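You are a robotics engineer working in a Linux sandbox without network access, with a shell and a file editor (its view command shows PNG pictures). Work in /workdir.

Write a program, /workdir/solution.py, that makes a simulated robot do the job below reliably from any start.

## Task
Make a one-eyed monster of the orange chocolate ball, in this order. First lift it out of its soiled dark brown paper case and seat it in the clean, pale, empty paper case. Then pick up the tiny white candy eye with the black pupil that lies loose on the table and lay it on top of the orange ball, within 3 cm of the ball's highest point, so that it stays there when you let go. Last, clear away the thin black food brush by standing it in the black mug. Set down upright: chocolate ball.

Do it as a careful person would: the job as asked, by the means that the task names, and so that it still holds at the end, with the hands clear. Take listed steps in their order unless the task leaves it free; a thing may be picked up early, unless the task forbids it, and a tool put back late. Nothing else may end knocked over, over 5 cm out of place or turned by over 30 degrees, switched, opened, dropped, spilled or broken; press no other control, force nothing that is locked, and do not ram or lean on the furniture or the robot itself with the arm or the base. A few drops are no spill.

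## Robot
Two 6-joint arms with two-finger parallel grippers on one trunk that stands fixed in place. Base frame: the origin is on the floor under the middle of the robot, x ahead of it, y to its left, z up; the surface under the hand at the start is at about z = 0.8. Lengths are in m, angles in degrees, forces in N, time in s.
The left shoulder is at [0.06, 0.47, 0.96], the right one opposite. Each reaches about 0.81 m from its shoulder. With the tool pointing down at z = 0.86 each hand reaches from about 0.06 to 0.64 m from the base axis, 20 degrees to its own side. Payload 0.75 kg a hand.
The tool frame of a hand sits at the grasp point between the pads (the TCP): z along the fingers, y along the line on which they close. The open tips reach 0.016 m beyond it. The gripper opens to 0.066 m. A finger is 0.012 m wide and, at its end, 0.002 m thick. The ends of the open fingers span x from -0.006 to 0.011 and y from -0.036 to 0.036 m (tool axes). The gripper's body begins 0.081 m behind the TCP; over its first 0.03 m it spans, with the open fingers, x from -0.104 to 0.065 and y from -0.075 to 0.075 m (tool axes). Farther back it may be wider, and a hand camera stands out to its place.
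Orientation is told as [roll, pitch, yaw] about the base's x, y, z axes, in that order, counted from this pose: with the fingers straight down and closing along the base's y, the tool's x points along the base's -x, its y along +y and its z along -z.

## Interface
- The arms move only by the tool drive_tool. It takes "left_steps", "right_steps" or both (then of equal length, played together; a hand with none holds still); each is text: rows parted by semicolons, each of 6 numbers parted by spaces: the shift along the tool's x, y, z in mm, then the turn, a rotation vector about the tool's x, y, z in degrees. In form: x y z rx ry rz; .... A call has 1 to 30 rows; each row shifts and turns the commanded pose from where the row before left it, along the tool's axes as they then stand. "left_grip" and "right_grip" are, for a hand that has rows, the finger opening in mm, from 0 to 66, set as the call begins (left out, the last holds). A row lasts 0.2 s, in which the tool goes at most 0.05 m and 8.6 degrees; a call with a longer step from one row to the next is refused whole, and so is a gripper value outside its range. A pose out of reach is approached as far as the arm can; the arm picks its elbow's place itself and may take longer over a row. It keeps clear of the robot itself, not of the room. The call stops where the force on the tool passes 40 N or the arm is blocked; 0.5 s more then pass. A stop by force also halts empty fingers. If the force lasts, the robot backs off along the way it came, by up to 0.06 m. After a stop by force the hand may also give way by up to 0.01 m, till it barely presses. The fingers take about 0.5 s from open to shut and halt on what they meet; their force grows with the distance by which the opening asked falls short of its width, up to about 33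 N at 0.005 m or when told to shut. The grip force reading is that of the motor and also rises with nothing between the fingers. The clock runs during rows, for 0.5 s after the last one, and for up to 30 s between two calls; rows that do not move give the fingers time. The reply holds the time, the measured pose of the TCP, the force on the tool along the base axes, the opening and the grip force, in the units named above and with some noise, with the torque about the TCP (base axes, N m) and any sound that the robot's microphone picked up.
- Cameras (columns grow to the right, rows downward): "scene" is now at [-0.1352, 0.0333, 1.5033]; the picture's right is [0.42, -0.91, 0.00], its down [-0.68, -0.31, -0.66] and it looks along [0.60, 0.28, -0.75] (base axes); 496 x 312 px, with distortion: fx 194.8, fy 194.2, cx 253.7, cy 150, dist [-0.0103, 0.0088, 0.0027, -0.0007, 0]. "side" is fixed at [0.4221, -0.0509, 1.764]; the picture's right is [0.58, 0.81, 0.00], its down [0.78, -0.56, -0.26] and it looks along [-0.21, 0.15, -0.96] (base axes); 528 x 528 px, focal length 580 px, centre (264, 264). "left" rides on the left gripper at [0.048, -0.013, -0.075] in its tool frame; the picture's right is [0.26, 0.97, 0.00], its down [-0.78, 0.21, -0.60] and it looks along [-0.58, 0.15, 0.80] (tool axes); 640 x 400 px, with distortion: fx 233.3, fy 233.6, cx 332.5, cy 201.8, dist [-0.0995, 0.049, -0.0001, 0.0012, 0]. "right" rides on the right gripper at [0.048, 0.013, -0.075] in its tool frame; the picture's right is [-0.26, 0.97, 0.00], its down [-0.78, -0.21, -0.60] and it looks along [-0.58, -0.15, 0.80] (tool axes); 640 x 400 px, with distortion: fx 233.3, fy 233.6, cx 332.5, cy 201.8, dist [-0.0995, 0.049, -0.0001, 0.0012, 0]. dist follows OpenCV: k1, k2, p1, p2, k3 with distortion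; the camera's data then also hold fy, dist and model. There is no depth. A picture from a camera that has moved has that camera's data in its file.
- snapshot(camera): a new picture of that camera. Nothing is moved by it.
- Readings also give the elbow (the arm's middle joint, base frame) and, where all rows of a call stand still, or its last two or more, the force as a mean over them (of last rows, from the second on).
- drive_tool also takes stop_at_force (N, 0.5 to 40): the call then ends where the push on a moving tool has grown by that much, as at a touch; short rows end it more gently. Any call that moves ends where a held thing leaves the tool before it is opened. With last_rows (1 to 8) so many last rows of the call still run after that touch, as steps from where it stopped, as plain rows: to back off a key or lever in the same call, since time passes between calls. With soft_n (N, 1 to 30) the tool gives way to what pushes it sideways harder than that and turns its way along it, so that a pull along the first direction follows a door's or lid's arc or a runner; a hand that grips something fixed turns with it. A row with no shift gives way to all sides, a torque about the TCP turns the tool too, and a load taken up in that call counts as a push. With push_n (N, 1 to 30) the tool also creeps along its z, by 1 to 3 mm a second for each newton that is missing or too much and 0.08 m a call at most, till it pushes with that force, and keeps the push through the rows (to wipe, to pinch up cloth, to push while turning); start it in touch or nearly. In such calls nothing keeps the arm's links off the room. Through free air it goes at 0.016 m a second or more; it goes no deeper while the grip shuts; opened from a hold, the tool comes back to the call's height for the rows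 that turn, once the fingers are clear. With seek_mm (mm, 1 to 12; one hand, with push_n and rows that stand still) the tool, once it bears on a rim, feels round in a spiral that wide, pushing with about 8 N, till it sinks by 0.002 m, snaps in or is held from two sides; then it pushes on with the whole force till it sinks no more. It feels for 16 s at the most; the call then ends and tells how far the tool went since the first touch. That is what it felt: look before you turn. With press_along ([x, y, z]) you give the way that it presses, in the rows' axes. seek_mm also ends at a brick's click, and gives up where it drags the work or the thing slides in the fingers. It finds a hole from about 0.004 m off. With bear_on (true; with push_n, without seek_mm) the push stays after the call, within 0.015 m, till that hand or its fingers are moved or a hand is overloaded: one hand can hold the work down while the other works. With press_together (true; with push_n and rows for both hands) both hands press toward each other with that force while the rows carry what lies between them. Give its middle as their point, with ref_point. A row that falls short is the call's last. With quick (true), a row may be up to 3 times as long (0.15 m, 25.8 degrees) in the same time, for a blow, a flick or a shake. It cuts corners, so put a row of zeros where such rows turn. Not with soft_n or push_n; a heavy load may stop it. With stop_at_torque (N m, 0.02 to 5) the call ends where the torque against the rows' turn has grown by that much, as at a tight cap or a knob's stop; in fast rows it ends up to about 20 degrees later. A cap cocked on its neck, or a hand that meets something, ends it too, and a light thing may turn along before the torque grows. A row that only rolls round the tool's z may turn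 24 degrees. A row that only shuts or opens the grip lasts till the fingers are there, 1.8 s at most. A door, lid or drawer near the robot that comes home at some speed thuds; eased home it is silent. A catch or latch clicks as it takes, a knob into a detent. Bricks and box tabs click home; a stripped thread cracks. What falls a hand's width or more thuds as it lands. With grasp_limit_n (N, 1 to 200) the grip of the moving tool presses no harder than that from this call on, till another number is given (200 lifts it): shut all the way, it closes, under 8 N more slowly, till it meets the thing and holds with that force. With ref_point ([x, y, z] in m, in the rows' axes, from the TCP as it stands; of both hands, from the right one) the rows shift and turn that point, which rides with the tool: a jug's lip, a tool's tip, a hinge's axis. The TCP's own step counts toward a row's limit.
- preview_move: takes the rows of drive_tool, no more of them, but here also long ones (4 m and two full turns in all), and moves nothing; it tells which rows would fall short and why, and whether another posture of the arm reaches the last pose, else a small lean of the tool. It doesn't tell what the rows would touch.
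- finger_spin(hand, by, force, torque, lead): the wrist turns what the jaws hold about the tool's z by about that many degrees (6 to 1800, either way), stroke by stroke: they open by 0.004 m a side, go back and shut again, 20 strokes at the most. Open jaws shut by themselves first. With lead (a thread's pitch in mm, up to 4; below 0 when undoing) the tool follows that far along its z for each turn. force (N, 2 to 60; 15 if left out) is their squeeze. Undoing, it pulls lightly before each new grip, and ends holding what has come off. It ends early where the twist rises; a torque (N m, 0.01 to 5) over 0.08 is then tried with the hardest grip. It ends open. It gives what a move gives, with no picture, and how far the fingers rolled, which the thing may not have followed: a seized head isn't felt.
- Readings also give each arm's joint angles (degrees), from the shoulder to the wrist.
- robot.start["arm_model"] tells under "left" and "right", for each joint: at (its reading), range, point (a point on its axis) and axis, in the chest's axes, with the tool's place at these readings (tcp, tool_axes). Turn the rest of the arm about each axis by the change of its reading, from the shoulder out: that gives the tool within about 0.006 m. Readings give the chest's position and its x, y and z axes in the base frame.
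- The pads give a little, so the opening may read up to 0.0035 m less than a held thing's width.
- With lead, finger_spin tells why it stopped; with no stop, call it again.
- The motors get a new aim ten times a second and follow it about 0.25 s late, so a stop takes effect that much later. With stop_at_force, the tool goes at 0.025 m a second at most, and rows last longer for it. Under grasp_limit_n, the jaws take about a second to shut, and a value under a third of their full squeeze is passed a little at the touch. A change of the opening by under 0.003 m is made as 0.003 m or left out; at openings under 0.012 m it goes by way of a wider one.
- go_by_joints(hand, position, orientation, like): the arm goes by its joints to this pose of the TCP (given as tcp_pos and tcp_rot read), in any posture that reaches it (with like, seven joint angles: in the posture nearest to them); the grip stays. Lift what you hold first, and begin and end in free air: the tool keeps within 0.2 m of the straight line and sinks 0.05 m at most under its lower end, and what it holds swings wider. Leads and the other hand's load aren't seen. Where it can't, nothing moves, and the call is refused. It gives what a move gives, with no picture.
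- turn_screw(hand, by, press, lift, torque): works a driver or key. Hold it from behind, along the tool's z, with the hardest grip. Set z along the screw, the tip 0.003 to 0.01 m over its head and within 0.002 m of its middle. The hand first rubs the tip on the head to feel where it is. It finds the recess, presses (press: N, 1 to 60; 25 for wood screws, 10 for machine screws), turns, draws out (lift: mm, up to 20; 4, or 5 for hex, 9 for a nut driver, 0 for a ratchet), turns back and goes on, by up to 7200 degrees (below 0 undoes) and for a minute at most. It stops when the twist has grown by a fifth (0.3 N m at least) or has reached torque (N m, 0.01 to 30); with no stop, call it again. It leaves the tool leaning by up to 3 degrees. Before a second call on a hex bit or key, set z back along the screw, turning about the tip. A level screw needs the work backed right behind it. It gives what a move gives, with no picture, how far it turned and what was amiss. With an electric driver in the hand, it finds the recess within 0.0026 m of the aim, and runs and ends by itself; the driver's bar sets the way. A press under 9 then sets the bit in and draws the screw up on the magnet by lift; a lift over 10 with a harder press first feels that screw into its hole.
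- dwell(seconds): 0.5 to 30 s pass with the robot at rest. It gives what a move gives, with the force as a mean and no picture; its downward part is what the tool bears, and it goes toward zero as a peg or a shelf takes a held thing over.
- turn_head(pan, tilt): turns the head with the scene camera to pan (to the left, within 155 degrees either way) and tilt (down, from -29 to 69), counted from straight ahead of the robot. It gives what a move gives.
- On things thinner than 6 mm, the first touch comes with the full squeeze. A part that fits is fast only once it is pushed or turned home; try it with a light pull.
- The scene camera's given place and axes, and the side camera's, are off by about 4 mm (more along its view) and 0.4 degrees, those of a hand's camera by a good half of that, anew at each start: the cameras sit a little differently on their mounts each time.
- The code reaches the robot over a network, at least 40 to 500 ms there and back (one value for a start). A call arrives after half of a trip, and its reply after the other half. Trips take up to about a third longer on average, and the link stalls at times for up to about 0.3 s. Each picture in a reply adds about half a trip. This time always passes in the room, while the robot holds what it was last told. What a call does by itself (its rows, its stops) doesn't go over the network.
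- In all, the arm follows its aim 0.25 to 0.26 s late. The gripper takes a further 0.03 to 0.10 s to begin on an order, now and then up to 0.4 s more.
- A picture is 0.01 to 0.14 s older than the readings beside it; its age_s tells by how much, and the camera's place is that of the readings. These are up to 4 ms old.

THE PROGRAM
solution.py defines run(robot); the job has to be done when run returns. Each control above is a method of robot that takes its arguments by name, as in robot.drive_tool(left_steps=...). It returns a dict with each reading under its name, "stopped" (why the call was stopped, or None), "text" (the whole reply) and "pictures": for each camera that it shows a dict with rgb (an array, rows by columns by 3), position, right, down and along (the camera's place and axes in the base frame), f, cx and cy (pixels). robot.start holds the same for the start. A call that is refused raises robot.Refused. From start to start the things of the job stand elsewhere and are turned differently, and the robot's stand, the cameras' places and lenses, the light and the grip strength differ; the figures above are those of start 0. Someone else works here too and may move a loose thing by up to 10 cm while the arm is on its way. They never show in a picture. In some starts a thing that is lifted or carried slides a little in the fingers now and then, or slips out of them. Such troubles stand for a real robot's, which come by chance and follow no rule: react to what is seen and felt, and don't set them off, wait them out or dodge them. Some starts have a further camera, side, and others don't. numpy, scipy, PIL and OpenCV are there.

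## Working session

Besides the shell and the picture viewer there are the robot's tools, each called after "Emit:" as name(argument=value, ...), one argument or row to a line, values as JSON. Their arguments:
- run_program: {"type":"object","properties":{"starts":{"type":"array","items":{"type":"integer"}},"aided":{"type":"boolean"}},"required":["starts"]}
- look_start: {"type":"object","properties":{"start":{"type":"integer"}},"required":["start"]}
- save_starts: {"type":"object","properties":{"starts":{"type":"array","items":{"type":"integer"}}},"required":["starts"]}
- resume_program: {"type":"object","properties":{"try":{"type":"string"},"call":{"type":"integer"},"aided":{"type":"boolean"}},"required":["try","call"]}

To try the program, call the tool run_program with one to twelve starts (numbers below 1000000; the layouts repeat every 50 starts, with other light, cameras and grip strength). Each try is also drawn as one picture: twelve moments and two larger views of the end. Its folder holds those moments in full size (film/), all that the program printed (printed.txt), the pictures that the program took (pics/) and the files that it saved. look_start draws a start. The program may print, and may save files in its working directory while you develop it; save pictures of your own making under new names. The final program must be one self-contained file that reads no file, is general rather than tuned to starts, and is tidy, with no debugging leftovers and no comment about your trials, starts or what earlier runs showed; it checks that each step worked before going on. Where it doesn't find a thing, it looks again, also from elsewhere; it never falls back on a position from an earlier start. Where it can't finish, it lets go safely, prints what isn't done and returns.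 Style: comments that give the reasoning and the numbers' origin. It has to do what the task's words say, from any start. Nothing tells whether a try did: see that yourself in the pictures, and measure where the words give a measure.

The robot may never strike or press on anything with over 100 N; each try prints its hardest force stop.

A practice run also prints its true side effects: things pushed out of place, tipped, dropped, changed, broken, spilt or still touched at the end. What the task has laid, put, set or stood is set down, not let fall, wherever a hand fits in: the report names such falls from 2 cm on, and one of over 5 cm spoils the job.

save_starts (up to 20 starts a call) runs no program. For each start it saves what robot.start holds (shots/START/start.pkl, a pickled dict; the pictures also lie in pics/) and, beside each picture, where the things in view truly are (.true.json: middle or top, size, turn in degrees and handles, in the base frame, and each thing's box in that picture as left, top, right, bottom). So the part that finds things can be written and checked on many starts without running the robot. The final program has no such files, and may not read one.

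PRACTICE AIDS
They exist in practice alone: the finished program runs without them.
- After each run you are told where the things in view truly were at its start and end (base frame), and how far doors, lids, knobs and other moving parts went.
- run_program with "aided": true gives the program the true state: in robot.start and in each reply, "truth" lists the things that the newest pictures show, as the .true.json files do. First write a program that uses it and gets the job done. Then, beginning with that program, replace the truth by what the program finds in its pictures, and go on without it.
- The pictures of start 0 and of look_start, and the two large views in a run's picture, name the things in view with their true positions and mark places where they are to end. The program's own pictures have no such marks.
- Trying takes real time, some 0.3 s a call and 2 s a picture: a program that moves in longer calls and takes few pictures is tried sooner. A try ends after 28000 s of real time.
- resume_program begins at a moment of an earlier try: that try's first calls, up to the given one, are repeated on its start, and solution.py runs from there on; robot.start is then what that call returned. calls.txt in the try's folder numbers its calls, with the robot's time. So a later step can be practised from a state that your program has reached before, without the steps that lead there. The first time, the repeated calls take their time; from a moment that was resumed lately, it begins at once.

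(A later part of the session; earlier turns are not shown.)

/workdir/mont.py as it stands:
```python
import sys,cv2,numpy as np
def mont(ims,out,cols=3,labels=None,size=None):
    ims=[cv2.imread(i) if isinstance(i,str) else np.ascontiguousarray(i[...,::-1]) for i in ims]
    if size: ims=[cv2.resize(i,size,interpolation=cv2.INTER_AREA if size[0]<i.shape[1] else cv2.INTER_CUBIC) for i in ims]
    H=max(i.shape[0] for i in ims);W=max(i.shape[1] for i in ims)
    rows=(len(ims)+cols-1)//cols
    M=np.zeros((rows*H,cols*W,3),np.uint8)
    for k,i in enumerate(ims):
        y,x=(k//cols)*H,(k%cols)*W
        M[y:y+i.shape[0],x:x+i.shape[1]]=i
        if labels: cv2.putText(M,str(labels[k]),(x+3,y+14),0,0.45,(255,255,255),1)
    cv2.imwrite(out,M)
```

```bash
cd /workdir && cat src/i_job.py
```

```text
# ---------------------------------------------------------------- the job

BRUSH_LEAN = np.radians(22)     # in the mug, where it then has 17 mm of play all round
LEANS = np.radians(range(10, 60, 5))    # at more, the gripper's body would meet the table


def ball_cost(lean, tilt):
    """A small lean leaves the hand more room. From 20 degrees on, the ball would tip over."""
    return 0.6 * lean + (tilt / np.radians(12)) ** 2


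def eye_cost(lean, tilt):
    """Beyond a lean of 20 degrees the pads barely reach the eye's rim; it may land a little tilted."""
    return 0.6 * lean + 3 * max(lean - np.radians(20), 0) + (tilt / np.radians(22)) ** 2


def ball_grasp(ball, tool):
    """The tips reach 6.5 mm past the ball's middle; any deeper, they would meet the case's wall."""
    return ball + tool @ [-0.001, 0, 0.0065]


def flat_grasp(base, tool):
    """The tips' lowest corners are level with a flat thing's base, and short of its middle.

    The pads' edges slope up from there, so what they cover 1 mm above the table has its middle
    2.4 mm ahead of the corners at a lean of 10 degrees, and 0.5 mm at 35.
    """
    edge = np.copysign(1, tool[2, 0]) * tool[:, 0]
    return base + TIP_HALF * edge - (0.0032 - 0.0048 * edge[2]) * unit(at_height(edge, 0))


class Job(Worker):
    """The three steps. Each has a check that goes by a fresh picture."""

    def plan_transfer(self, name, start, end, grasp, mm, cost, base=-UP):
        """The arm and the two tool axes for taking a thing, whose base faces this way, to end.

        cost is given the hand's lean at start and the thing's tilt at end.
        """
        room, options = self.room, []
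        for arm in self.arms:
            picks = [pick for lean in LEANS for pick in room.grasps(arm, start, lean, grasp, mm, [name])]
            puts = [best(room.grasps(arm, end, lean, grasp, mm, [name])) for lean in LEANS]
            options += [(0.8 * min(first, last) + 0.1 * (first + last)
                         - cost(lean_of(pick), tilt_of(put @ pick.T @ base)), arm, pick, put)
                        for first, pick in picks for last, put in puts if min(first, last) > -5]
        if not options:
            raise Trouble("neither hand can take the %s to its place" % name)
        merit, arm, pick, put = best(options)
        print("# plan", name, arm.side, np.degrees(lean_of(pick)), merit, round(np.degrees(lean_of(put))), round(np.degrees(tilt_of(put @ pick.T @ base))))  # DEV
        return arm, pick, put

    def inspect(self, arm, name, tip, tool, mm):
        """Measure a thing from where the hand stands off before it goes to tip."""
        self.hover(arm, stand_off(tip, tool), tool)
        if arm.mm != mm:
            arm.grip(mm)
        place = self.measure(name, arm.look())
        self.watch_mug()
        return place

    def deliver(self, name, go_to, find):
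        """Take the held thing to another, and follow if that has been moved meanwhile.

        go_to brings the hand to the noted place and returns the tool axes for it; find gives
        the place that the hand's camera shows there, or None.
        """
        room, hold = self.room, self.hold
        for _ in range(4):
            before = room.at[name]
            tool = go_to(before)
            self.check_hold()
            place = find(before)
            if place is not None and apart(place, before) < MOVED:
                return place, tool
            if place is None:
                place = self.sight(name, self.head_view())
            if place is None:       # the arm may hide it from the head
                self.hover(hold.arm, hold.tip + 0.045 * UP, hold.tool)
                place = self.sight(name, self.head_view())
            if place is None:
                raise room.lose(name)
            room.note(name, place)
        raise room.lose(name)

    # ------------------------------------------------------------ the ball

    def move_ball(self):
        """Take the ball to the clean case, or, if it lies tilted in there, turn it in its place."""
        room = self.room
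        seat = at_height(room.at["clean case"], BALL_Z)
        arm, pick, put = self.plan_transfer("ball", room.at["ball"], seat, ball_grasp, FULL_OPEN,
                                            ball_cost, room.foot)
        if room.seat != "clean case":
            self.inspect(arm, "clean case", ball_grasp(seat, put), put, FULL_OPEN)
        ball = self.inspect(arm, "ball", ball_grasp(room.at["ball"], pick), pick, FULL_OPEN)
        # 20 mm higher the jaws have 4 mm of play, and the ball's size gives its distance to 1 mm.
        arm.slide(ball_grasp(ball, pick) + 0.02 * UP, pick, within=0.0015)
        ball = self.measure("ball", arm.look())
        tip = ball_grasp(ball, pick)
        arm.slide(tip + 0.018 * UP, pick, within=0.001)
        arm.slide(tip, pick, step=0.004, free=False)
        print("# miss", 1000 * (tip - arm.pose()[0]) @ pick)  # DEV
        if np.linalg.norm(tip - arm.pose()[0]) > 0.005:
            raise Trouble("the fingers haven't got round the ball")
        seat = at_height(room.at["clean case"], BALL_Z)
        held, foot = (ball - arm.pose()[0]) @ pick * [1, 0, 1], room.foot @ pick
        skin = BALL_R * np.vstack([UP, -UP, circle(8), 0.7 * (circle(8) - UP), 0.7 * (circle(8) + UP)]) @ pick
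        self.pick_up(arm, "ball", BALL_SQUEEZE, (0.058, 0.0655), held + skin)
        room.seat = None

        def look_at_hand():
            """Note where the ball is between the fingers, for it may slide; the picture without it."""
            view, (tip, tool) = arm.look(), arm.pose()
            way, share = fit_ball(view, tip + tool @ held - view.place)
            if share > 0.3 and np.linalg.norm(view.place + way - tip) < 0.02:
                held[:] = (view.place + way - tip) @ tool
                arm.load = held + skin
            view.hide(tip + tool @ held, BALL_R)
            print("# in hand", 1000 * held, arm.opening, arm.squeeze, share)  # DEV
            return view

        def go_to(case):
            # The ball is carried low, 14 mm above the rims, so that a slip is a short fall.
            _, tool = best(room.grasps(arm, at_height(case, BALL_Z), lean_of(put), ball_grasp, FULL_OPEN))
            self.hover(arm, at_height(case, BALL_Z + 0.042) - tool @ held, tool)
            return tool

        def find(case):
            rhythm, place = find_pleats(look_at_hand(), case)
            print("# pleats", rhythm, 1000 * (place - case))  # DEV
            if rhythm < 0.24:       # a rim that the ball half hides has 0.3 or more, wood up to 0.2
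                return None
            # Half a rim is good to 3 mm; within that, the earlier look at all of it counts.
            return case if apart(place, case) < 0.003 else place

        seen = True
        if not room.upright:
            seen, foot = self.see_foot(seat + 0.09 * UP, held, foot)
            _, put = best((merit - ball_cost(0, tilt_of(tool @ foot)) - 99 * (merit < -5), tool) for lean in LEANS
                          for merit, tool in room.grasps(arm, seat, lean, ball_grasp, FULL_OPEN))
            print("# foot", foot, np.degrees(lean_of(put)), np.degrees(tilt_of(put @ foot)))  # DEV
        case, put = self.deliver("clean case", go_to, find)
        room.note("clean case", case)
        seat = at_height(case, BALL_Z)
        arm.slide(seat + 0.016 * UP - put @ held, put, step=0.008, within=0.003)
        look_at_hand()
        if not arm.lower(seat - put @ held, put):
            raise Trouble("the ball meets nothing to rest on")
        self.let_go(seat)
        # Within 15 degrees it drops onto its foot; else it may roll on, but keeps the direction.
        tilt = tilt_of(put @ foot)
        room.upright = seen and tilt < np.radians(15)
        room.foot = rot(max(tilt, FOOT_TILT) * heading(np.arctan2(*(put @ foot)[1::-1]) - np.pi / 2)) @ -UP
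        if tilt < np.radians(15):
            room.foot = -UP

    def see_foot(self, place, held, guess):
        """Show the held ball to the other hand: whether its foot was seen, and its way in tool axes."""
        room, arm = self.room, self.hold.arm
        other = self.arms[arm is self.arms[0]]

        def poses(hand, offset):
            """The ways in which a hand can have place at an offset from its tips."""
            points = np.vstack([hand_points(hand.opening), hand.load])
            tools = [attitude(hand.bearing(place) + np.radians(turn), np.radians(lean))
                     for turn in range(-75, 76, 15) for lean in range(20, 111, 10)]
            return [(place - tool @ offset, tool) for tool in tools
                    if room.merit(hand, [(place - tool @ offset, tool)], points) > 0.2]

        # Each pair of poses in which the hands face each other shows one side of the ball.
        pairs = [(-(seeing[1] @ SIGHT) @ shown[1], shown, seeing) for shown, seeing in
                 itertools.product(poses(arm, held), poses(other, 0.2 * SIGHT + other.lens_place))
                 if shown[1][:, 2] @ seeing[1][:, 2] < 0.2]
        ways = tilts(np.pi, 0.25)[..., 2]
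        chance = np.exp(3 * ways @ guess) * np.sinc(np.arccos(ways[:, 2]) / np.pi)    # evens out the grid
        for _ in range(4 if pairs else 0):
            _, side, shown, seeing = best((chance @ (ways @ pair[0] > 0.72), *pair) for pair in pairs)
            self.hover(arm, *shown)
            self.check_hold()
            self.travel(other, other.joints(*seeing))
            view = other.look()
            way, share = fit_ball(view, place - view.place)
            clearness, foot = find_foot(view, view.place + way)
            print("# see foot", np.degrees([np.arccos(side @ guess), lean_of(shown[1]), lean_of(seeing[1])]), share, clearness, np.degrees(tilt_of(foot)))  # DEV
            if share > 0.3 and clearness > 0.25:    # shadows and highlights reach 0.2
                return True, foot @ arm.pose()[1]
            chance *= np.where(ways @ side > 0.72, 0.1, 1)
        return False, unit(chance @ ways)

    def find_seat(self):
        """See which case the ball is in, if any, after it has been set down or has fallen."""
        room = self.room
        for view in self.views_of(room.at["ball"], 0.18):
            ball = self.measure("ball", view)
            view.hide(ball, BALL_R)
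            rhythm, case = find_pleats(view, ball)
            print("# seated", rhythm, 1000 * (case - ball), ball[2])  # DEV
            # The case leaves the ball 4 mm of play. Lace, too, stays under this much rhythm.
            if rhythm > 0.32 and apart(case, ball) < 0.008:
                room.seat = min(CASES, key=lambda name: apart(room.at[name], ball))
                return room.note("ball", ball)
        room.seat, ball = "table", room.at["ball"]
        # On the table it needs 70 mm from a case's axis, so a case that was nearer has been moved.
        if apart(room.at["soiled case"], ball) < 0.07:
            room.at["soiled case"] = at_height(ball + 0.07 * unit(room.at["soiled case"] - ball), CASE_Z)
        if apart(room.at["clean case"], ball) < 0.065:
            raise room.lose("clean case")

    def ball_is_seated(self):
        if self.room.seat is None:
            self.find_seat()
        return self.room.seat == "clean case" and self.room.upright

    # ------------------------------------------------------------ the eye

    def search_eye(self):
        """Find the eye wherever it has rolled to, and however it lies."""
        room, blots = self.room, []
        hint = at_height(room.lost["eye"], TABLE)
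        cases = sorted(CASES, key=lambda case: apart(room.at[case], hint))
        for view in itertools.chain(self.scan(hint), *(self.look_under(case, hint) for case in cases)):
            for score, place in self.find("eye", view)[:1]:
                print("# search eye", [score, 1000 * place])  # DEV
                # A faint sight may be a speck, unless it shows in the same place from elsewhere.
                if score > 0.3 or any(self.find("eye", other, around(place, 0.007))
                                      for other in self.views_of(place, 0.18)):
                    return room.note("eye", place)
            blots += [(score, place, view) for score, place in find_blots(view, around(hint, 0.16))
                      if all(apart(place, knot) > 0.008 for knot in room.knots)
                      and view.threads(place, 0.012) < 0.03 and place[0] > room.front
                      and not room.covers(place, view, ("mug", "ball") + CASES)]
            print("# blots", [(score, 1000 * place[:2]) for score, place, v in blots if v is view])  # DEV
            if len(agreed(blots)) >= 3:
                self.topple_eye(np.mean([place for _, place, _ in agreed(blots)], 0))
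                blots = []
        raise Missing("the eye is nowhere to be seen")

    def nudge(self, stroke, mm, without, shun=np.zeros(3)):
        """Draw the fingertips slowly along the table; False if no hand has room for it.

        stroke gives, for a hand's tool axes, where they begin and end. The jaws are set across shun.
        """
        room, options = self.room, []
        for arm, turn in itertools.product(self.arms, range(-60, 61, 15)):
            tool = attitude(arm.bearing(stroke(np.eye(3))[0]) + np.radians(turn), np.radians(10))
            poses = [(at_height(place, z), tool) for place in stroke(tool) for z in (place[2], SAFE_Z)]
            merit = room.merit(arm, poses, hand_points(mm / 1000), without)
            options.append((merit - 3 * abs(tool[:, 1] @ shun), arm, tool))
        merit, arm, tool = best(options)
        if merit < -5:
            return False
        first, last = stroke(tool)
        self.hover(arm, at_height(first, SAFE_Z), tool)
        arm.grip(mm, 8)
        arm.slide(first + 0.012 * UP, tool, within=0.002)
        arm.slide(first, tool, step=0.004, within=0.0015)
        arm.slide(last, tool, step=0.004, free=False)
        arm.slide(last + 0.005 * unit(first - last) + 0.01 * UP, tool, step=0.004, free=False)
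        arm.rise(0.045)
        return True

    def topple_eye(self, blot):
        """Take a new blot for the eye on its edge, and push it over with a pad, 7 mm up.

        Along its plane it only rolls; the next push then goes across the way that it has rolled.
        """
        room = self.room
        rolled = at_height(blot - room.knots[-1], 0) if room.knots else np.zeros(3)
        room.knots.append(blot)     # if it doesn't move, it is something else
        first, away = at_height(blot, TABLE + 0.007), blot - room.at["ball"]
        if self.nudge(lambda tool: (first, first + np.copysign(0.024, tool[:, 1] @ away) * tool[:, 1]),
                      AJAR, (), unit(rolled) if 0 < np.linalg.norm(rolled) < 0.06 else np.zeros(3)):
            room.lost["eye"] = blot
            raise Trouble("the eye may have stood on its edge")

    def shift_case(self, name, place, length):
        """Push a case by this length away from a place; in all by 35 mm at most, of the 50 allowed."""
        room, case = self.room, self.room.at[name]
        length = min(length, 0.035 - room.pushed[name])
        if length < 0.005:
            return
        room.pushed[name] += length
        out, moved = unit(at_height(place - case, 0)), room.on_spot(case)
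        # The tips pass over the eye; where they meet the rim, the shut fingers are 15 mm thick.
        touch = at_height(case, TABLE + 0.016) + (CASE_R + 0.0075) * out
        if self.nudge(lambda _: (touch + 0.012 * out, touch - length * out), 0, moved + ["eye"]):
            room.at.update({name: room.at[name] - length * out for name in moved})

    def look_under(self, name, hint):
        """Pictures of what a case's rim has hidden on the side toward hint."""
        case = self.room.at[name]
        self.shift_case(name, hint, 0.025)
        yield from self.views_of(at_height(case, TABLE) + 0.035 * unit(at_height(hint - case, 0)), 0.18)

    def place_eye(self):
        room = self.room
        if "eye" in room.lost:
            self.search_eye()
        eye = at_height(room.at["eye"], TABLE)
        for name in CASES:      # 60 mm from a case's axis the open fingers have room from most sides
            if apart(room.at[name], eye) < 0.05:
                self.shift_case(name, eye, min(0.062 - apart(room.at[name], eye), 0.025))
        arm, pick, put = self.plan_transfer("eye", eye, room.at["ball"] + BALL_R * UP, flat_grasp, AJAR, eye_cost)
        # Seen from where the eye will be let go, the ball's place shares the arm's errors there.
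        ball = self.inspect(arm, "ball", room.at["ball"] + BALL_R * UP, put, AJAR)
        arm.slide(ball + (BALL_R + 0.015) * UP, put)
        self.measure("ball", arm.look())
        eye = at_height(self.inspect(arm, "eye", flat_grasp(eye, pick), pick, AJAR), TABLE)
        arm.slide(flat_grasp(eye, pick) + 0.012 * UP, pick, within=0.0015)
        from_above = arm.look()
        eye = at_height(self.measure("eye", from_above), TABLE)
        for _ in range(6):
            tip = flat_grasp(eye, pick)
            arm.slide(tip + 0.008 * UP, pick, within=0.0015)
            if not arm.lower(tip, pick):
                raise Trouble("the fingers don't meet the table")
            # The touch tells the table's height as this arm reads it, and so the eye's distance.
            floor = eye[2] + arm.pose()[0][2] - tip[2]
            # Down here the fingers' shadows may blot it out; then the look from above has to do.
            sights = [sight for view in (arm.look(), from_above)
                      for sight in find_eyes(view, around(eye, MOVED), floor + EYE_H, wary=False)[:1]]
            if not sights:
                raise room.lose("eye")
            eye = at_height((sights[0] if sights[0][0] > 0.25 else best(sights))[1], floor)
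            miss = (flat_grasp(eye, pick) - arm.pose()[0]) @ pick
            print("# eye miss", 1000 * miss, 1000 * floor, [s[0] for s in sights])  # DEV
            # The more the pads lean, the less they cover; across, the jaws centre the eye by themselves.
            if abs(miss[0]) < 0.0025 * np.cos(lean_of(pick)) ** 2 and abs(miss[1]) < 0.0045:
                break
            arm.rise(0.008)
        else:
            raise Trouble("the fingers don't come down on either side of the eye")
        held = (eye - arm.pose()[0]) @ arm.pose()[1] * [1, 0, 1]
        # The pads give 1.4 mm. A narrower hold is up on the eye's dome, and would soon slip off it.
        self.pick_up(arm, "eye", EYE_SQUEEZE, (0.0086 - 0.002 * room.whim, 0.012), held[None])

        def release_point(ball, tool):
            # Fingers that touch the ball would rock it as they open, and an eye that falls by 4 mm
            # may tumble off. So they stop 1.5 mm short, which is what the ball's height may be off.
            return ball + (BALL_R + 0.0015) * UP - tool @ held

        def go_to(ball):
            _, tool = best(room.grasps(arm, ball + BALL_R * UP, lean_of(put), flat_grasp, AJAR))
            self.carry_low(arm, release_point(ball, tool) + 0.003 * UP, tool)
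            return tool

        ball, put = self.deliver("ball", go_to, lambda _: self.sight("ball", arm.look()))
        room.note("ball", ball)
        tip = release_point(ball, put)
        for attempt in range(4):
            touched = arm.lower(tip, put, past=0)
            here = arm.pose()[0]
            print("# over ball", 1000 * (here - tip), touched)  # DEV
            if touched:
                tip = at_height(tip, here[2] + 0.001)
            elif apart(here, tip) < 0.002 + 0.0007 * attempt and here[2] > tip[2] - 0.001:
                break
        self.check_hold()
        self.let_go(ball + (BALL_R + EYE_H) * UP)

    def carry_low(self, arm, tip, tool):
        """Carry the eye along the table, round what is in the way, and up only next to the ball.

        Only the last 4 mm of the fingers hold it. Should it slip out, it drops flat from down
        there, whereas from higher up it would tumble and roll away.
        """
        room, (here, now) = self.room, arm.pose()
        points, turn = np.vstack([hand_points(arm.opening), arm.load]), rotvec(tool @ now.T)
        start = at_height(here, max(self.hold.tip[2], TABLE + 0.002) + 0.012)   # 5 mm over the brush
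        routes = []
        for aside, bow in itertools.product(0.065 * circle(12), (0, 0.04, -0.04, 0.08, -0.08)):
            way = at_height(tip + aside, start[2]) - start
            parts = np.linspace(0, 1, int(np.hypot(np.linalg.norm(way), 2.2 * bow) / 0.02) + 2)
            across = bow * unit(np.cross(UP, way))
            routes.append([(start + part * way + np.sin(np.pi * part) * across, rot(turn * part) @ now)
                           for part in parts]
                          + [(tip + share * aside + z * UP, tool)
                             for share, z in ((1, -0.025), (0.95, 0.007), (0.5, 0.013), (0, 0.009), (0, 0.002))])
        for route in sorted(routes, key=len):
            if all(place[0] >= min(room.front + 0.03, start[0]) and room.clearance(place, axes, points) > 0.002
                   for place, axes in route[:-1]):
                path = [arm.joints(*pose) for pose in route]
                if all(q is not None for q in path):
                    print("# low route", len(path))  # DEV
                    return arm.follow(path)
        self.hover(arm, tip + 0.012 * UP, tool)

    def eye_is_on_ball(self):
        """Look at the ball's top if the eye was put there, or slipped out near it."""
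        room = self.room
        if apart(room.lost.get("eye", room.at.get("eye")), room.at["ball"]) > (0.07 if "eye" in room.lost else 0.026):
            return False
        for view in itertools.islice(self.views_of(room.at["ball"], 0.2), 3):
            clearness, place = eye_on_ball(view, self.measure("ball", view))
            print("# eye on ball", clearness, 1000 * (place - room.at["ball"]))  # DEV
            if clearness > 0.13:
                room.note("eye", place)
                return True
        if "eye" in room.at:
            room.lose("eye")
        return False

    # ------------------------------------------------------------ the brush

    def plan_standing(self, arm, ends, mug):
        """(merit, tip, tool) at which a brush, given by its ends in the hand, stands in the mug."""
        way = unit(ends[1] - ends[0])
        pitch = np.arctan2(way[0], way[2])
        points, options = hand_points(AJAR / 1000), []
        for turn in range(-180, 180, 15):
            # Leaning from the hand, the brush tips out of the jaws and onto the rim by itself.
            tool = attitude(arm.bearing(mug) + np.radians(turn), pitch - np.sign(pitch) * BRUSH_LEAN)
            down = tool @ way
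            foot = at_height(mug + down * (MUG_Z - MUG_FLOOR) / 2 / -down[2], MUG_FLOOR)
            tip = foot - tool @ ends[1]
            poses = [(tip, tool), (tip + 0.115 * UP, tool), (stand_off(tip, tool), tool)]
            options.append((self.room.merit(arm, poses, points, ["brush"]) - abs(turn) / 500, tip, tool))
        return best(options)

    def stow_brush(self):
        room, options = self.room, []
        for view in itertools.islice(self.views_of(room.at["mug"], 0.25), 1):
            self.measure("mug", view)
        mug = room.at["mug"]

        def grasp(ends, tool, along=BRUSH_GRIP):
            return flat_grasp(at_height(ends[0] + along * unit(ends[1] - ends[0]), TABLE), tool)

        # The hand may face along the brush or against it. The bristles belong on top (order 1).
        for arm, order, facing, lean in itertools.product(self.arms, (1, -1), (1, -1), range(0, 50, 10)):
            ends = room.at["brush"][::order]
            way = facing * (ends[1] - ends[0])
            pick = attitude(np.arctan2(way[1], way[0]), np.radians(facing * lean))
            tip = grasp(ends, pick)
            poses = approach(tip, pick) + [(stand_off(grasp(ends, pick, 0.015), pick), pick)]
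            merit = room.merit(arm, poses, hand_points(AJAR / 1000), ["brush"])
            if merit > -5:
                merit = min(merit, self.plan_standing(arm, (ends - tip) @ pick, room.at["mug"])[0])
                options.append((merit + 0.3 * order + 0.05 * facing - abs(lean - 20) / 200, arm, order, pick, facing, lean))
        if not options or best(options)[0] < -5:
            raise Trouble("neither hand can take the brush to the mug")
        merit, arm, order, pick, facing, lean = best(options)
        print("# plan brush", arm.side, merit, order, facing, lean)  # DEV

        # The look is aimed nearer to the end than the grasp, so that no finger hides that end.
        ends = self.inspect(arm, "brush", grasp(room.at["brush"][::order], pick, 0.015), pick, AJAR)[::order]
        arm.slide(grasp(ends, pick) + 0.012 * UP, pick, within=0.002)
        shift = brush_nearby(arm.look(), ends[0] + BRUSH_GRIP * unit(ends[1] - ends[0]), unit(ends[1] - ends[0]))
        if shift is None:
            raise room.lose("brush")
        ends = ends + shift
        if not arm.lower(grasp(ends, pick), pick):
            raise Trouble("the fingers don't meet the table")
        ends = (ends - grasp(ends, pick)) @ pick
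        arm.look()  # DEV
        self.pick_up(arm, "brush", BRUSH_SQUEEZE, (0.002, 0.008), np.linspace(*ends, 12))
        merit, tip, put = self.plan_standing(arm, ends, mug)
        print("# plan standing", merit)  # DEV
        if merit < -5:
            raise Trouble("this hand can't stand the brush in the mug")
        self.hover(arm, tip + 0.115 * UP, put)
        self.check_hold()
        self.watch_mug()
        arm.slide(tip + 0.015 * UP, put)
        self.check_hold()
        arm.lower(tip, put)
        self.watch_mug()
        self.let_go(None)
        room.at["standing brush"] = mug + 0.04 * UP

    def brush_is_in_mug(self):
        room = self.room
        if "standing brush" not in room.at:
            return False
        for view in self.views_of(room.at["mug"], 0.22):
            dark = standing_brush(view, self.measure("mug", view))
            print("# brush in mug", dark)  # DEV
            if dark > 0.31:     # the brush is 0.4 to 0.7 darker, the edge of a shadow up to a quarter
                return True
        del room.at["standing brush"]
        room.lost["brush"] = room.at["mug"]
        raise Trouble("the brush doesn't show in the mug")

    # ------------------------------------------------------------ all of it

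    def achieve(self, step, check, needs=(), attempts=16):
        """Try a step until its check passes; needs names the things whose places it goes by."""
        for attempt in range(attempts + 1):
            self.room.whim = min(0.12 * max(attempt - 1, 0), 0.4)
            try:
                if self.troubled:
                    self.recover()
                    self.troubled = False
                for name in needs:
                    if name in self.room.lost:
                        self.search(name)
                if check():
                    return True
                if attempt < attempts:
                    step()
            except (Trouble, self.robot.Refused, ValueError) as trouble:    # the last from a failed fit
                print("Trouble:", trouble)
                self.troubled = True
            except Missing as missing:
                print("Giving up:", missing)
                break
        return False


def run(robot):
    job = Job(robot)
    steps = {"seating the ball in the clean case": (job.move_ball, job.ball_is_seated, ("mug", "ball", "clean case")),
             "laying the eye on the ball": (job.place_eye, job.eye_is_on_ball, ("mug", "ball")),
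             "standing the brush in the mug": (job.stow_brush, job.brush_is_in_mug, ("mug", "brush"))}
    undone = list(steps)
    if job.achieve(job.survey, lambda: job.surveyed, attempts=3):
        while undone and job.achieve(*steps[undone[0]]):
            del undone[0]
    # The eye lies loose on a ball that may rock, so it gets one more look when all else is over.
    if not undone and not job.achieve(*steps["laying the eye on the ball"]):
        undone = ["laying the eye on the ball"]
    if not job.achieve(job.recover, job.hands_are_clear, attempts=3):
        undone.append("getting the hands clear")
    print("Not done: " + "; ".join(undone) if undone else "All done.")
    robot.snapshot(camera="scene")  # DEV
```

```bash
cd /workdir && cat runs/027_start0/out.txt | grep -v "# touch" | cut -c1-200 | head -60; python t75.py 27 | tail -15
```

```text
 32 # cal 0.5710190668497294
 34 # found mug [360. 260. 895.]
 34 # found ball [434.78 -92.18 833.  ]
 34 # found clean case [426.55 109.93 829.  ]
 34 # found eye [283.74  14.34 804.  ]
 34 # found brush [366.    36.6  803.   213.    37.28 803.  ]
 34 # head [ 0.23  0.87  0.   -0.   -0.    0.  ] 0.2340000000000001
 34 # plan ball left 34.99999999999999 0.557256054156404 35 0
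 36 # sight clean case [array([-1.2 ,  0.98,  0.  ])]
 37 # sight mug []
 37 # mug contrast 0.7436695888356446
 39 # sight ball [array([-0.96, -0.9 ,  1.81]), array([-0.95, -0.9 ,  1.81]), array([-0.95, -0.9 ,  1.81])]
 40 # sight mug [array([0., 2., 0.])]
 40 # mug contrast 0.7026701868126868
 45 # sight ball [array([ 0.09, -0.59, -0.08]), array([ 0.09, -0.59, -0.08]), array([ 0.09, -0.59, -0.07])]
 50 # miss [ 0.08  0.34 -0.63]
 52 # grip ball 0.0621 15.7
 54 # in hand [ 0.14 -0.16 -7.19] 0.0621 15.7 0.475
 54 # pleats 0.5701114164814806 [1.9 0.5 0. ]
 56 # in hand [ 0.32  0.11 -7.29] 0.0621 15.9 0.4583333333333333
 67 # sight ball []
 67 Trouble: the ball isn't where it was
143 Giving up: the ball is nowhere to be seen
146 Not done: seating the ball in the clean case; laying the eye on the ball; standing the brush in the mug
7 releases
ok: gap [0 1 1 1 1 2 2]
w [8.7 8.8 9.2 9.2 9.2 9.4 9.5]
```

```bash
cd /workdir && sed -n 50,72p runs/027_start0/calls.txt | cut -c1-220; python t70.py 027_start0:54-70 2>&1 | tail -20; grep -n "touch" runs/027_start0/out.txt | head -20; cat t70.py; cat pw.py | head -30
```

```text
50 108.0 s drive_tool
51 109.7 s drive_tool
52 110.7 s drive_tool
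53 115.1 s drive_tool
54 115.3 s snapshot
55 117.3 s drive_tool
56 117.5 s snapshot
57 119.4 s drive_tool
58 120.7 s drive_tool
59 122.0 s drive_tool
60 123.3 s drive_tool
61 124.3 s drive_tool
62 126.0 s drive_tool
63 127.3 s drive_tool
64 129.8 s drive_tool
65 132.7 s drive_tool
66 136.4 s drive_tool
67 136.6 s snapshot
68 137.7 s go_by_joints
69 142.1 s drive_tool
70 143.0 s go_by_joints
71 147.3 s drive_tool
72 147.5 s snapshot
55 l  0.0621 15.9 [426, 123, 857] [420, 116, 847] 0 [421, 115, 814] 0
57 l  0.0621 16.1 [426, 121, 847] [420, 115, 835] 0 [421, 115, 814] 0
58 l  0.0621 15.4 [426, 121, 844] [420, 114, 833] 0 [421, 115, 814] 0
59 l  0.0621 16.0 [426, 121, 844] [420, 114, 833] 0 [421, 115, 814] 0
60 l  0.0621 15.3 [427, 120, 844] [421, 113, 833] 0 [421, 115, 814] 0
61 l  0.0621 15.5 [427, 120, 844] [421, 113, 833] 0 [421, 115, 814] 0
62 l  0.0621 15.9 [427, 119, 849] [421, 113, 838] 0 [421, 114, 814] 0
63 l  0.0621 15.1 [428, 119, 846] [422, 112, 835] 0 [421, 114, 815] 1
64 l 66 0.0658 0.0 [426, 119, 845] [418, 112, 834] 3 [419, 114, 816] 3
65 l  0.0658 0.1 [426, 119, 888] [417, 112, 878] 3 [418, 113, 859] 3
66 l  0.0658 0.1 [437, 122, 934] [435, 117, 926] 30 [427, 126, 909] 24
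68 r  0.0661 0.0 [301, -350, 1066] [435, 117, 926] 30 [427, 126, 909] 24
69 l  0.0658 0.0 [293, 452, 1066] [292, 452, 1057] 40 [278, 453, 1042] 33
70 r  0.0661 0.1 [301, -350, 1064] [291, 452, 1056] 40 [277, 453, 1041] 33
21: 58 # touch [-0.65 -0.22  1.55] 0.0
22: 59 # touch [-0.15 -0.75  1.36] 1.8141188054089357
23: 60 # touch [ 0.54 -1.09  1.37] 3.8141188054089357
24: 63 # touch [ 0.86 -1.61 -0.95] 0.0
import pickle,numpy as np,sys
d,ab=sys.argv[1].split(':'); a,b=map(int,ab.split('-'))
start,log=pickle.load(open('runs/%s/log.pkl'%d,'rb'))
for n in range(a,b+1):
    name,kw,r=log[n-1]
    if not isinstance(r,dict) or 'left_opening' not in r: continue
    s='left' if 'left_steps' in kw else 'right'
    T={t['name']:t for t in r.get('truth',[]) if t['centre'][0]<0.6}
    f=lambda k:(np.round(1000*np.array(T[k]['centre'])).astype(int).tolist(),T[k].get('tilt')) if k in T else ''
    print(n,s[0],kw.get(s+'_grip',''),r[s+'_opening'],r[s+'_finger_force'],np.round(1000*np.array(r[s+'_tcp_pos'])).astype(int).tolist(),*f('chocolate bomb'),*f('paper case'))
# pw.py cols width RUN:n,n,a-b ... : montage of logged pictures of several runs
import sys,pickle,numpy as np
from mont import mont
ims=[];lab=[]
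for a in sys.argv[3:]:
    run,ns=a.split(':'); start,log=pickle.load(open(f'runs/{run}/log.pkl','rb'))
    for p in ns.split(','):
        for n in range(int(p.split('-')[0]),int(p.split('-')[-1])+1):
            if n<=len(log) and log[n-1][0]=='snapshot':
                ims.append(list(log[n-1][2]['pictures'].values())[0]['rgb']); lab.append(run.split('start')[1]+':%d'%n)
w=int(sys.argv[2]); mont(ims,'pics/a.png',int(sys.argv[1]),labels=lab,size=(w,w*5//8))
```

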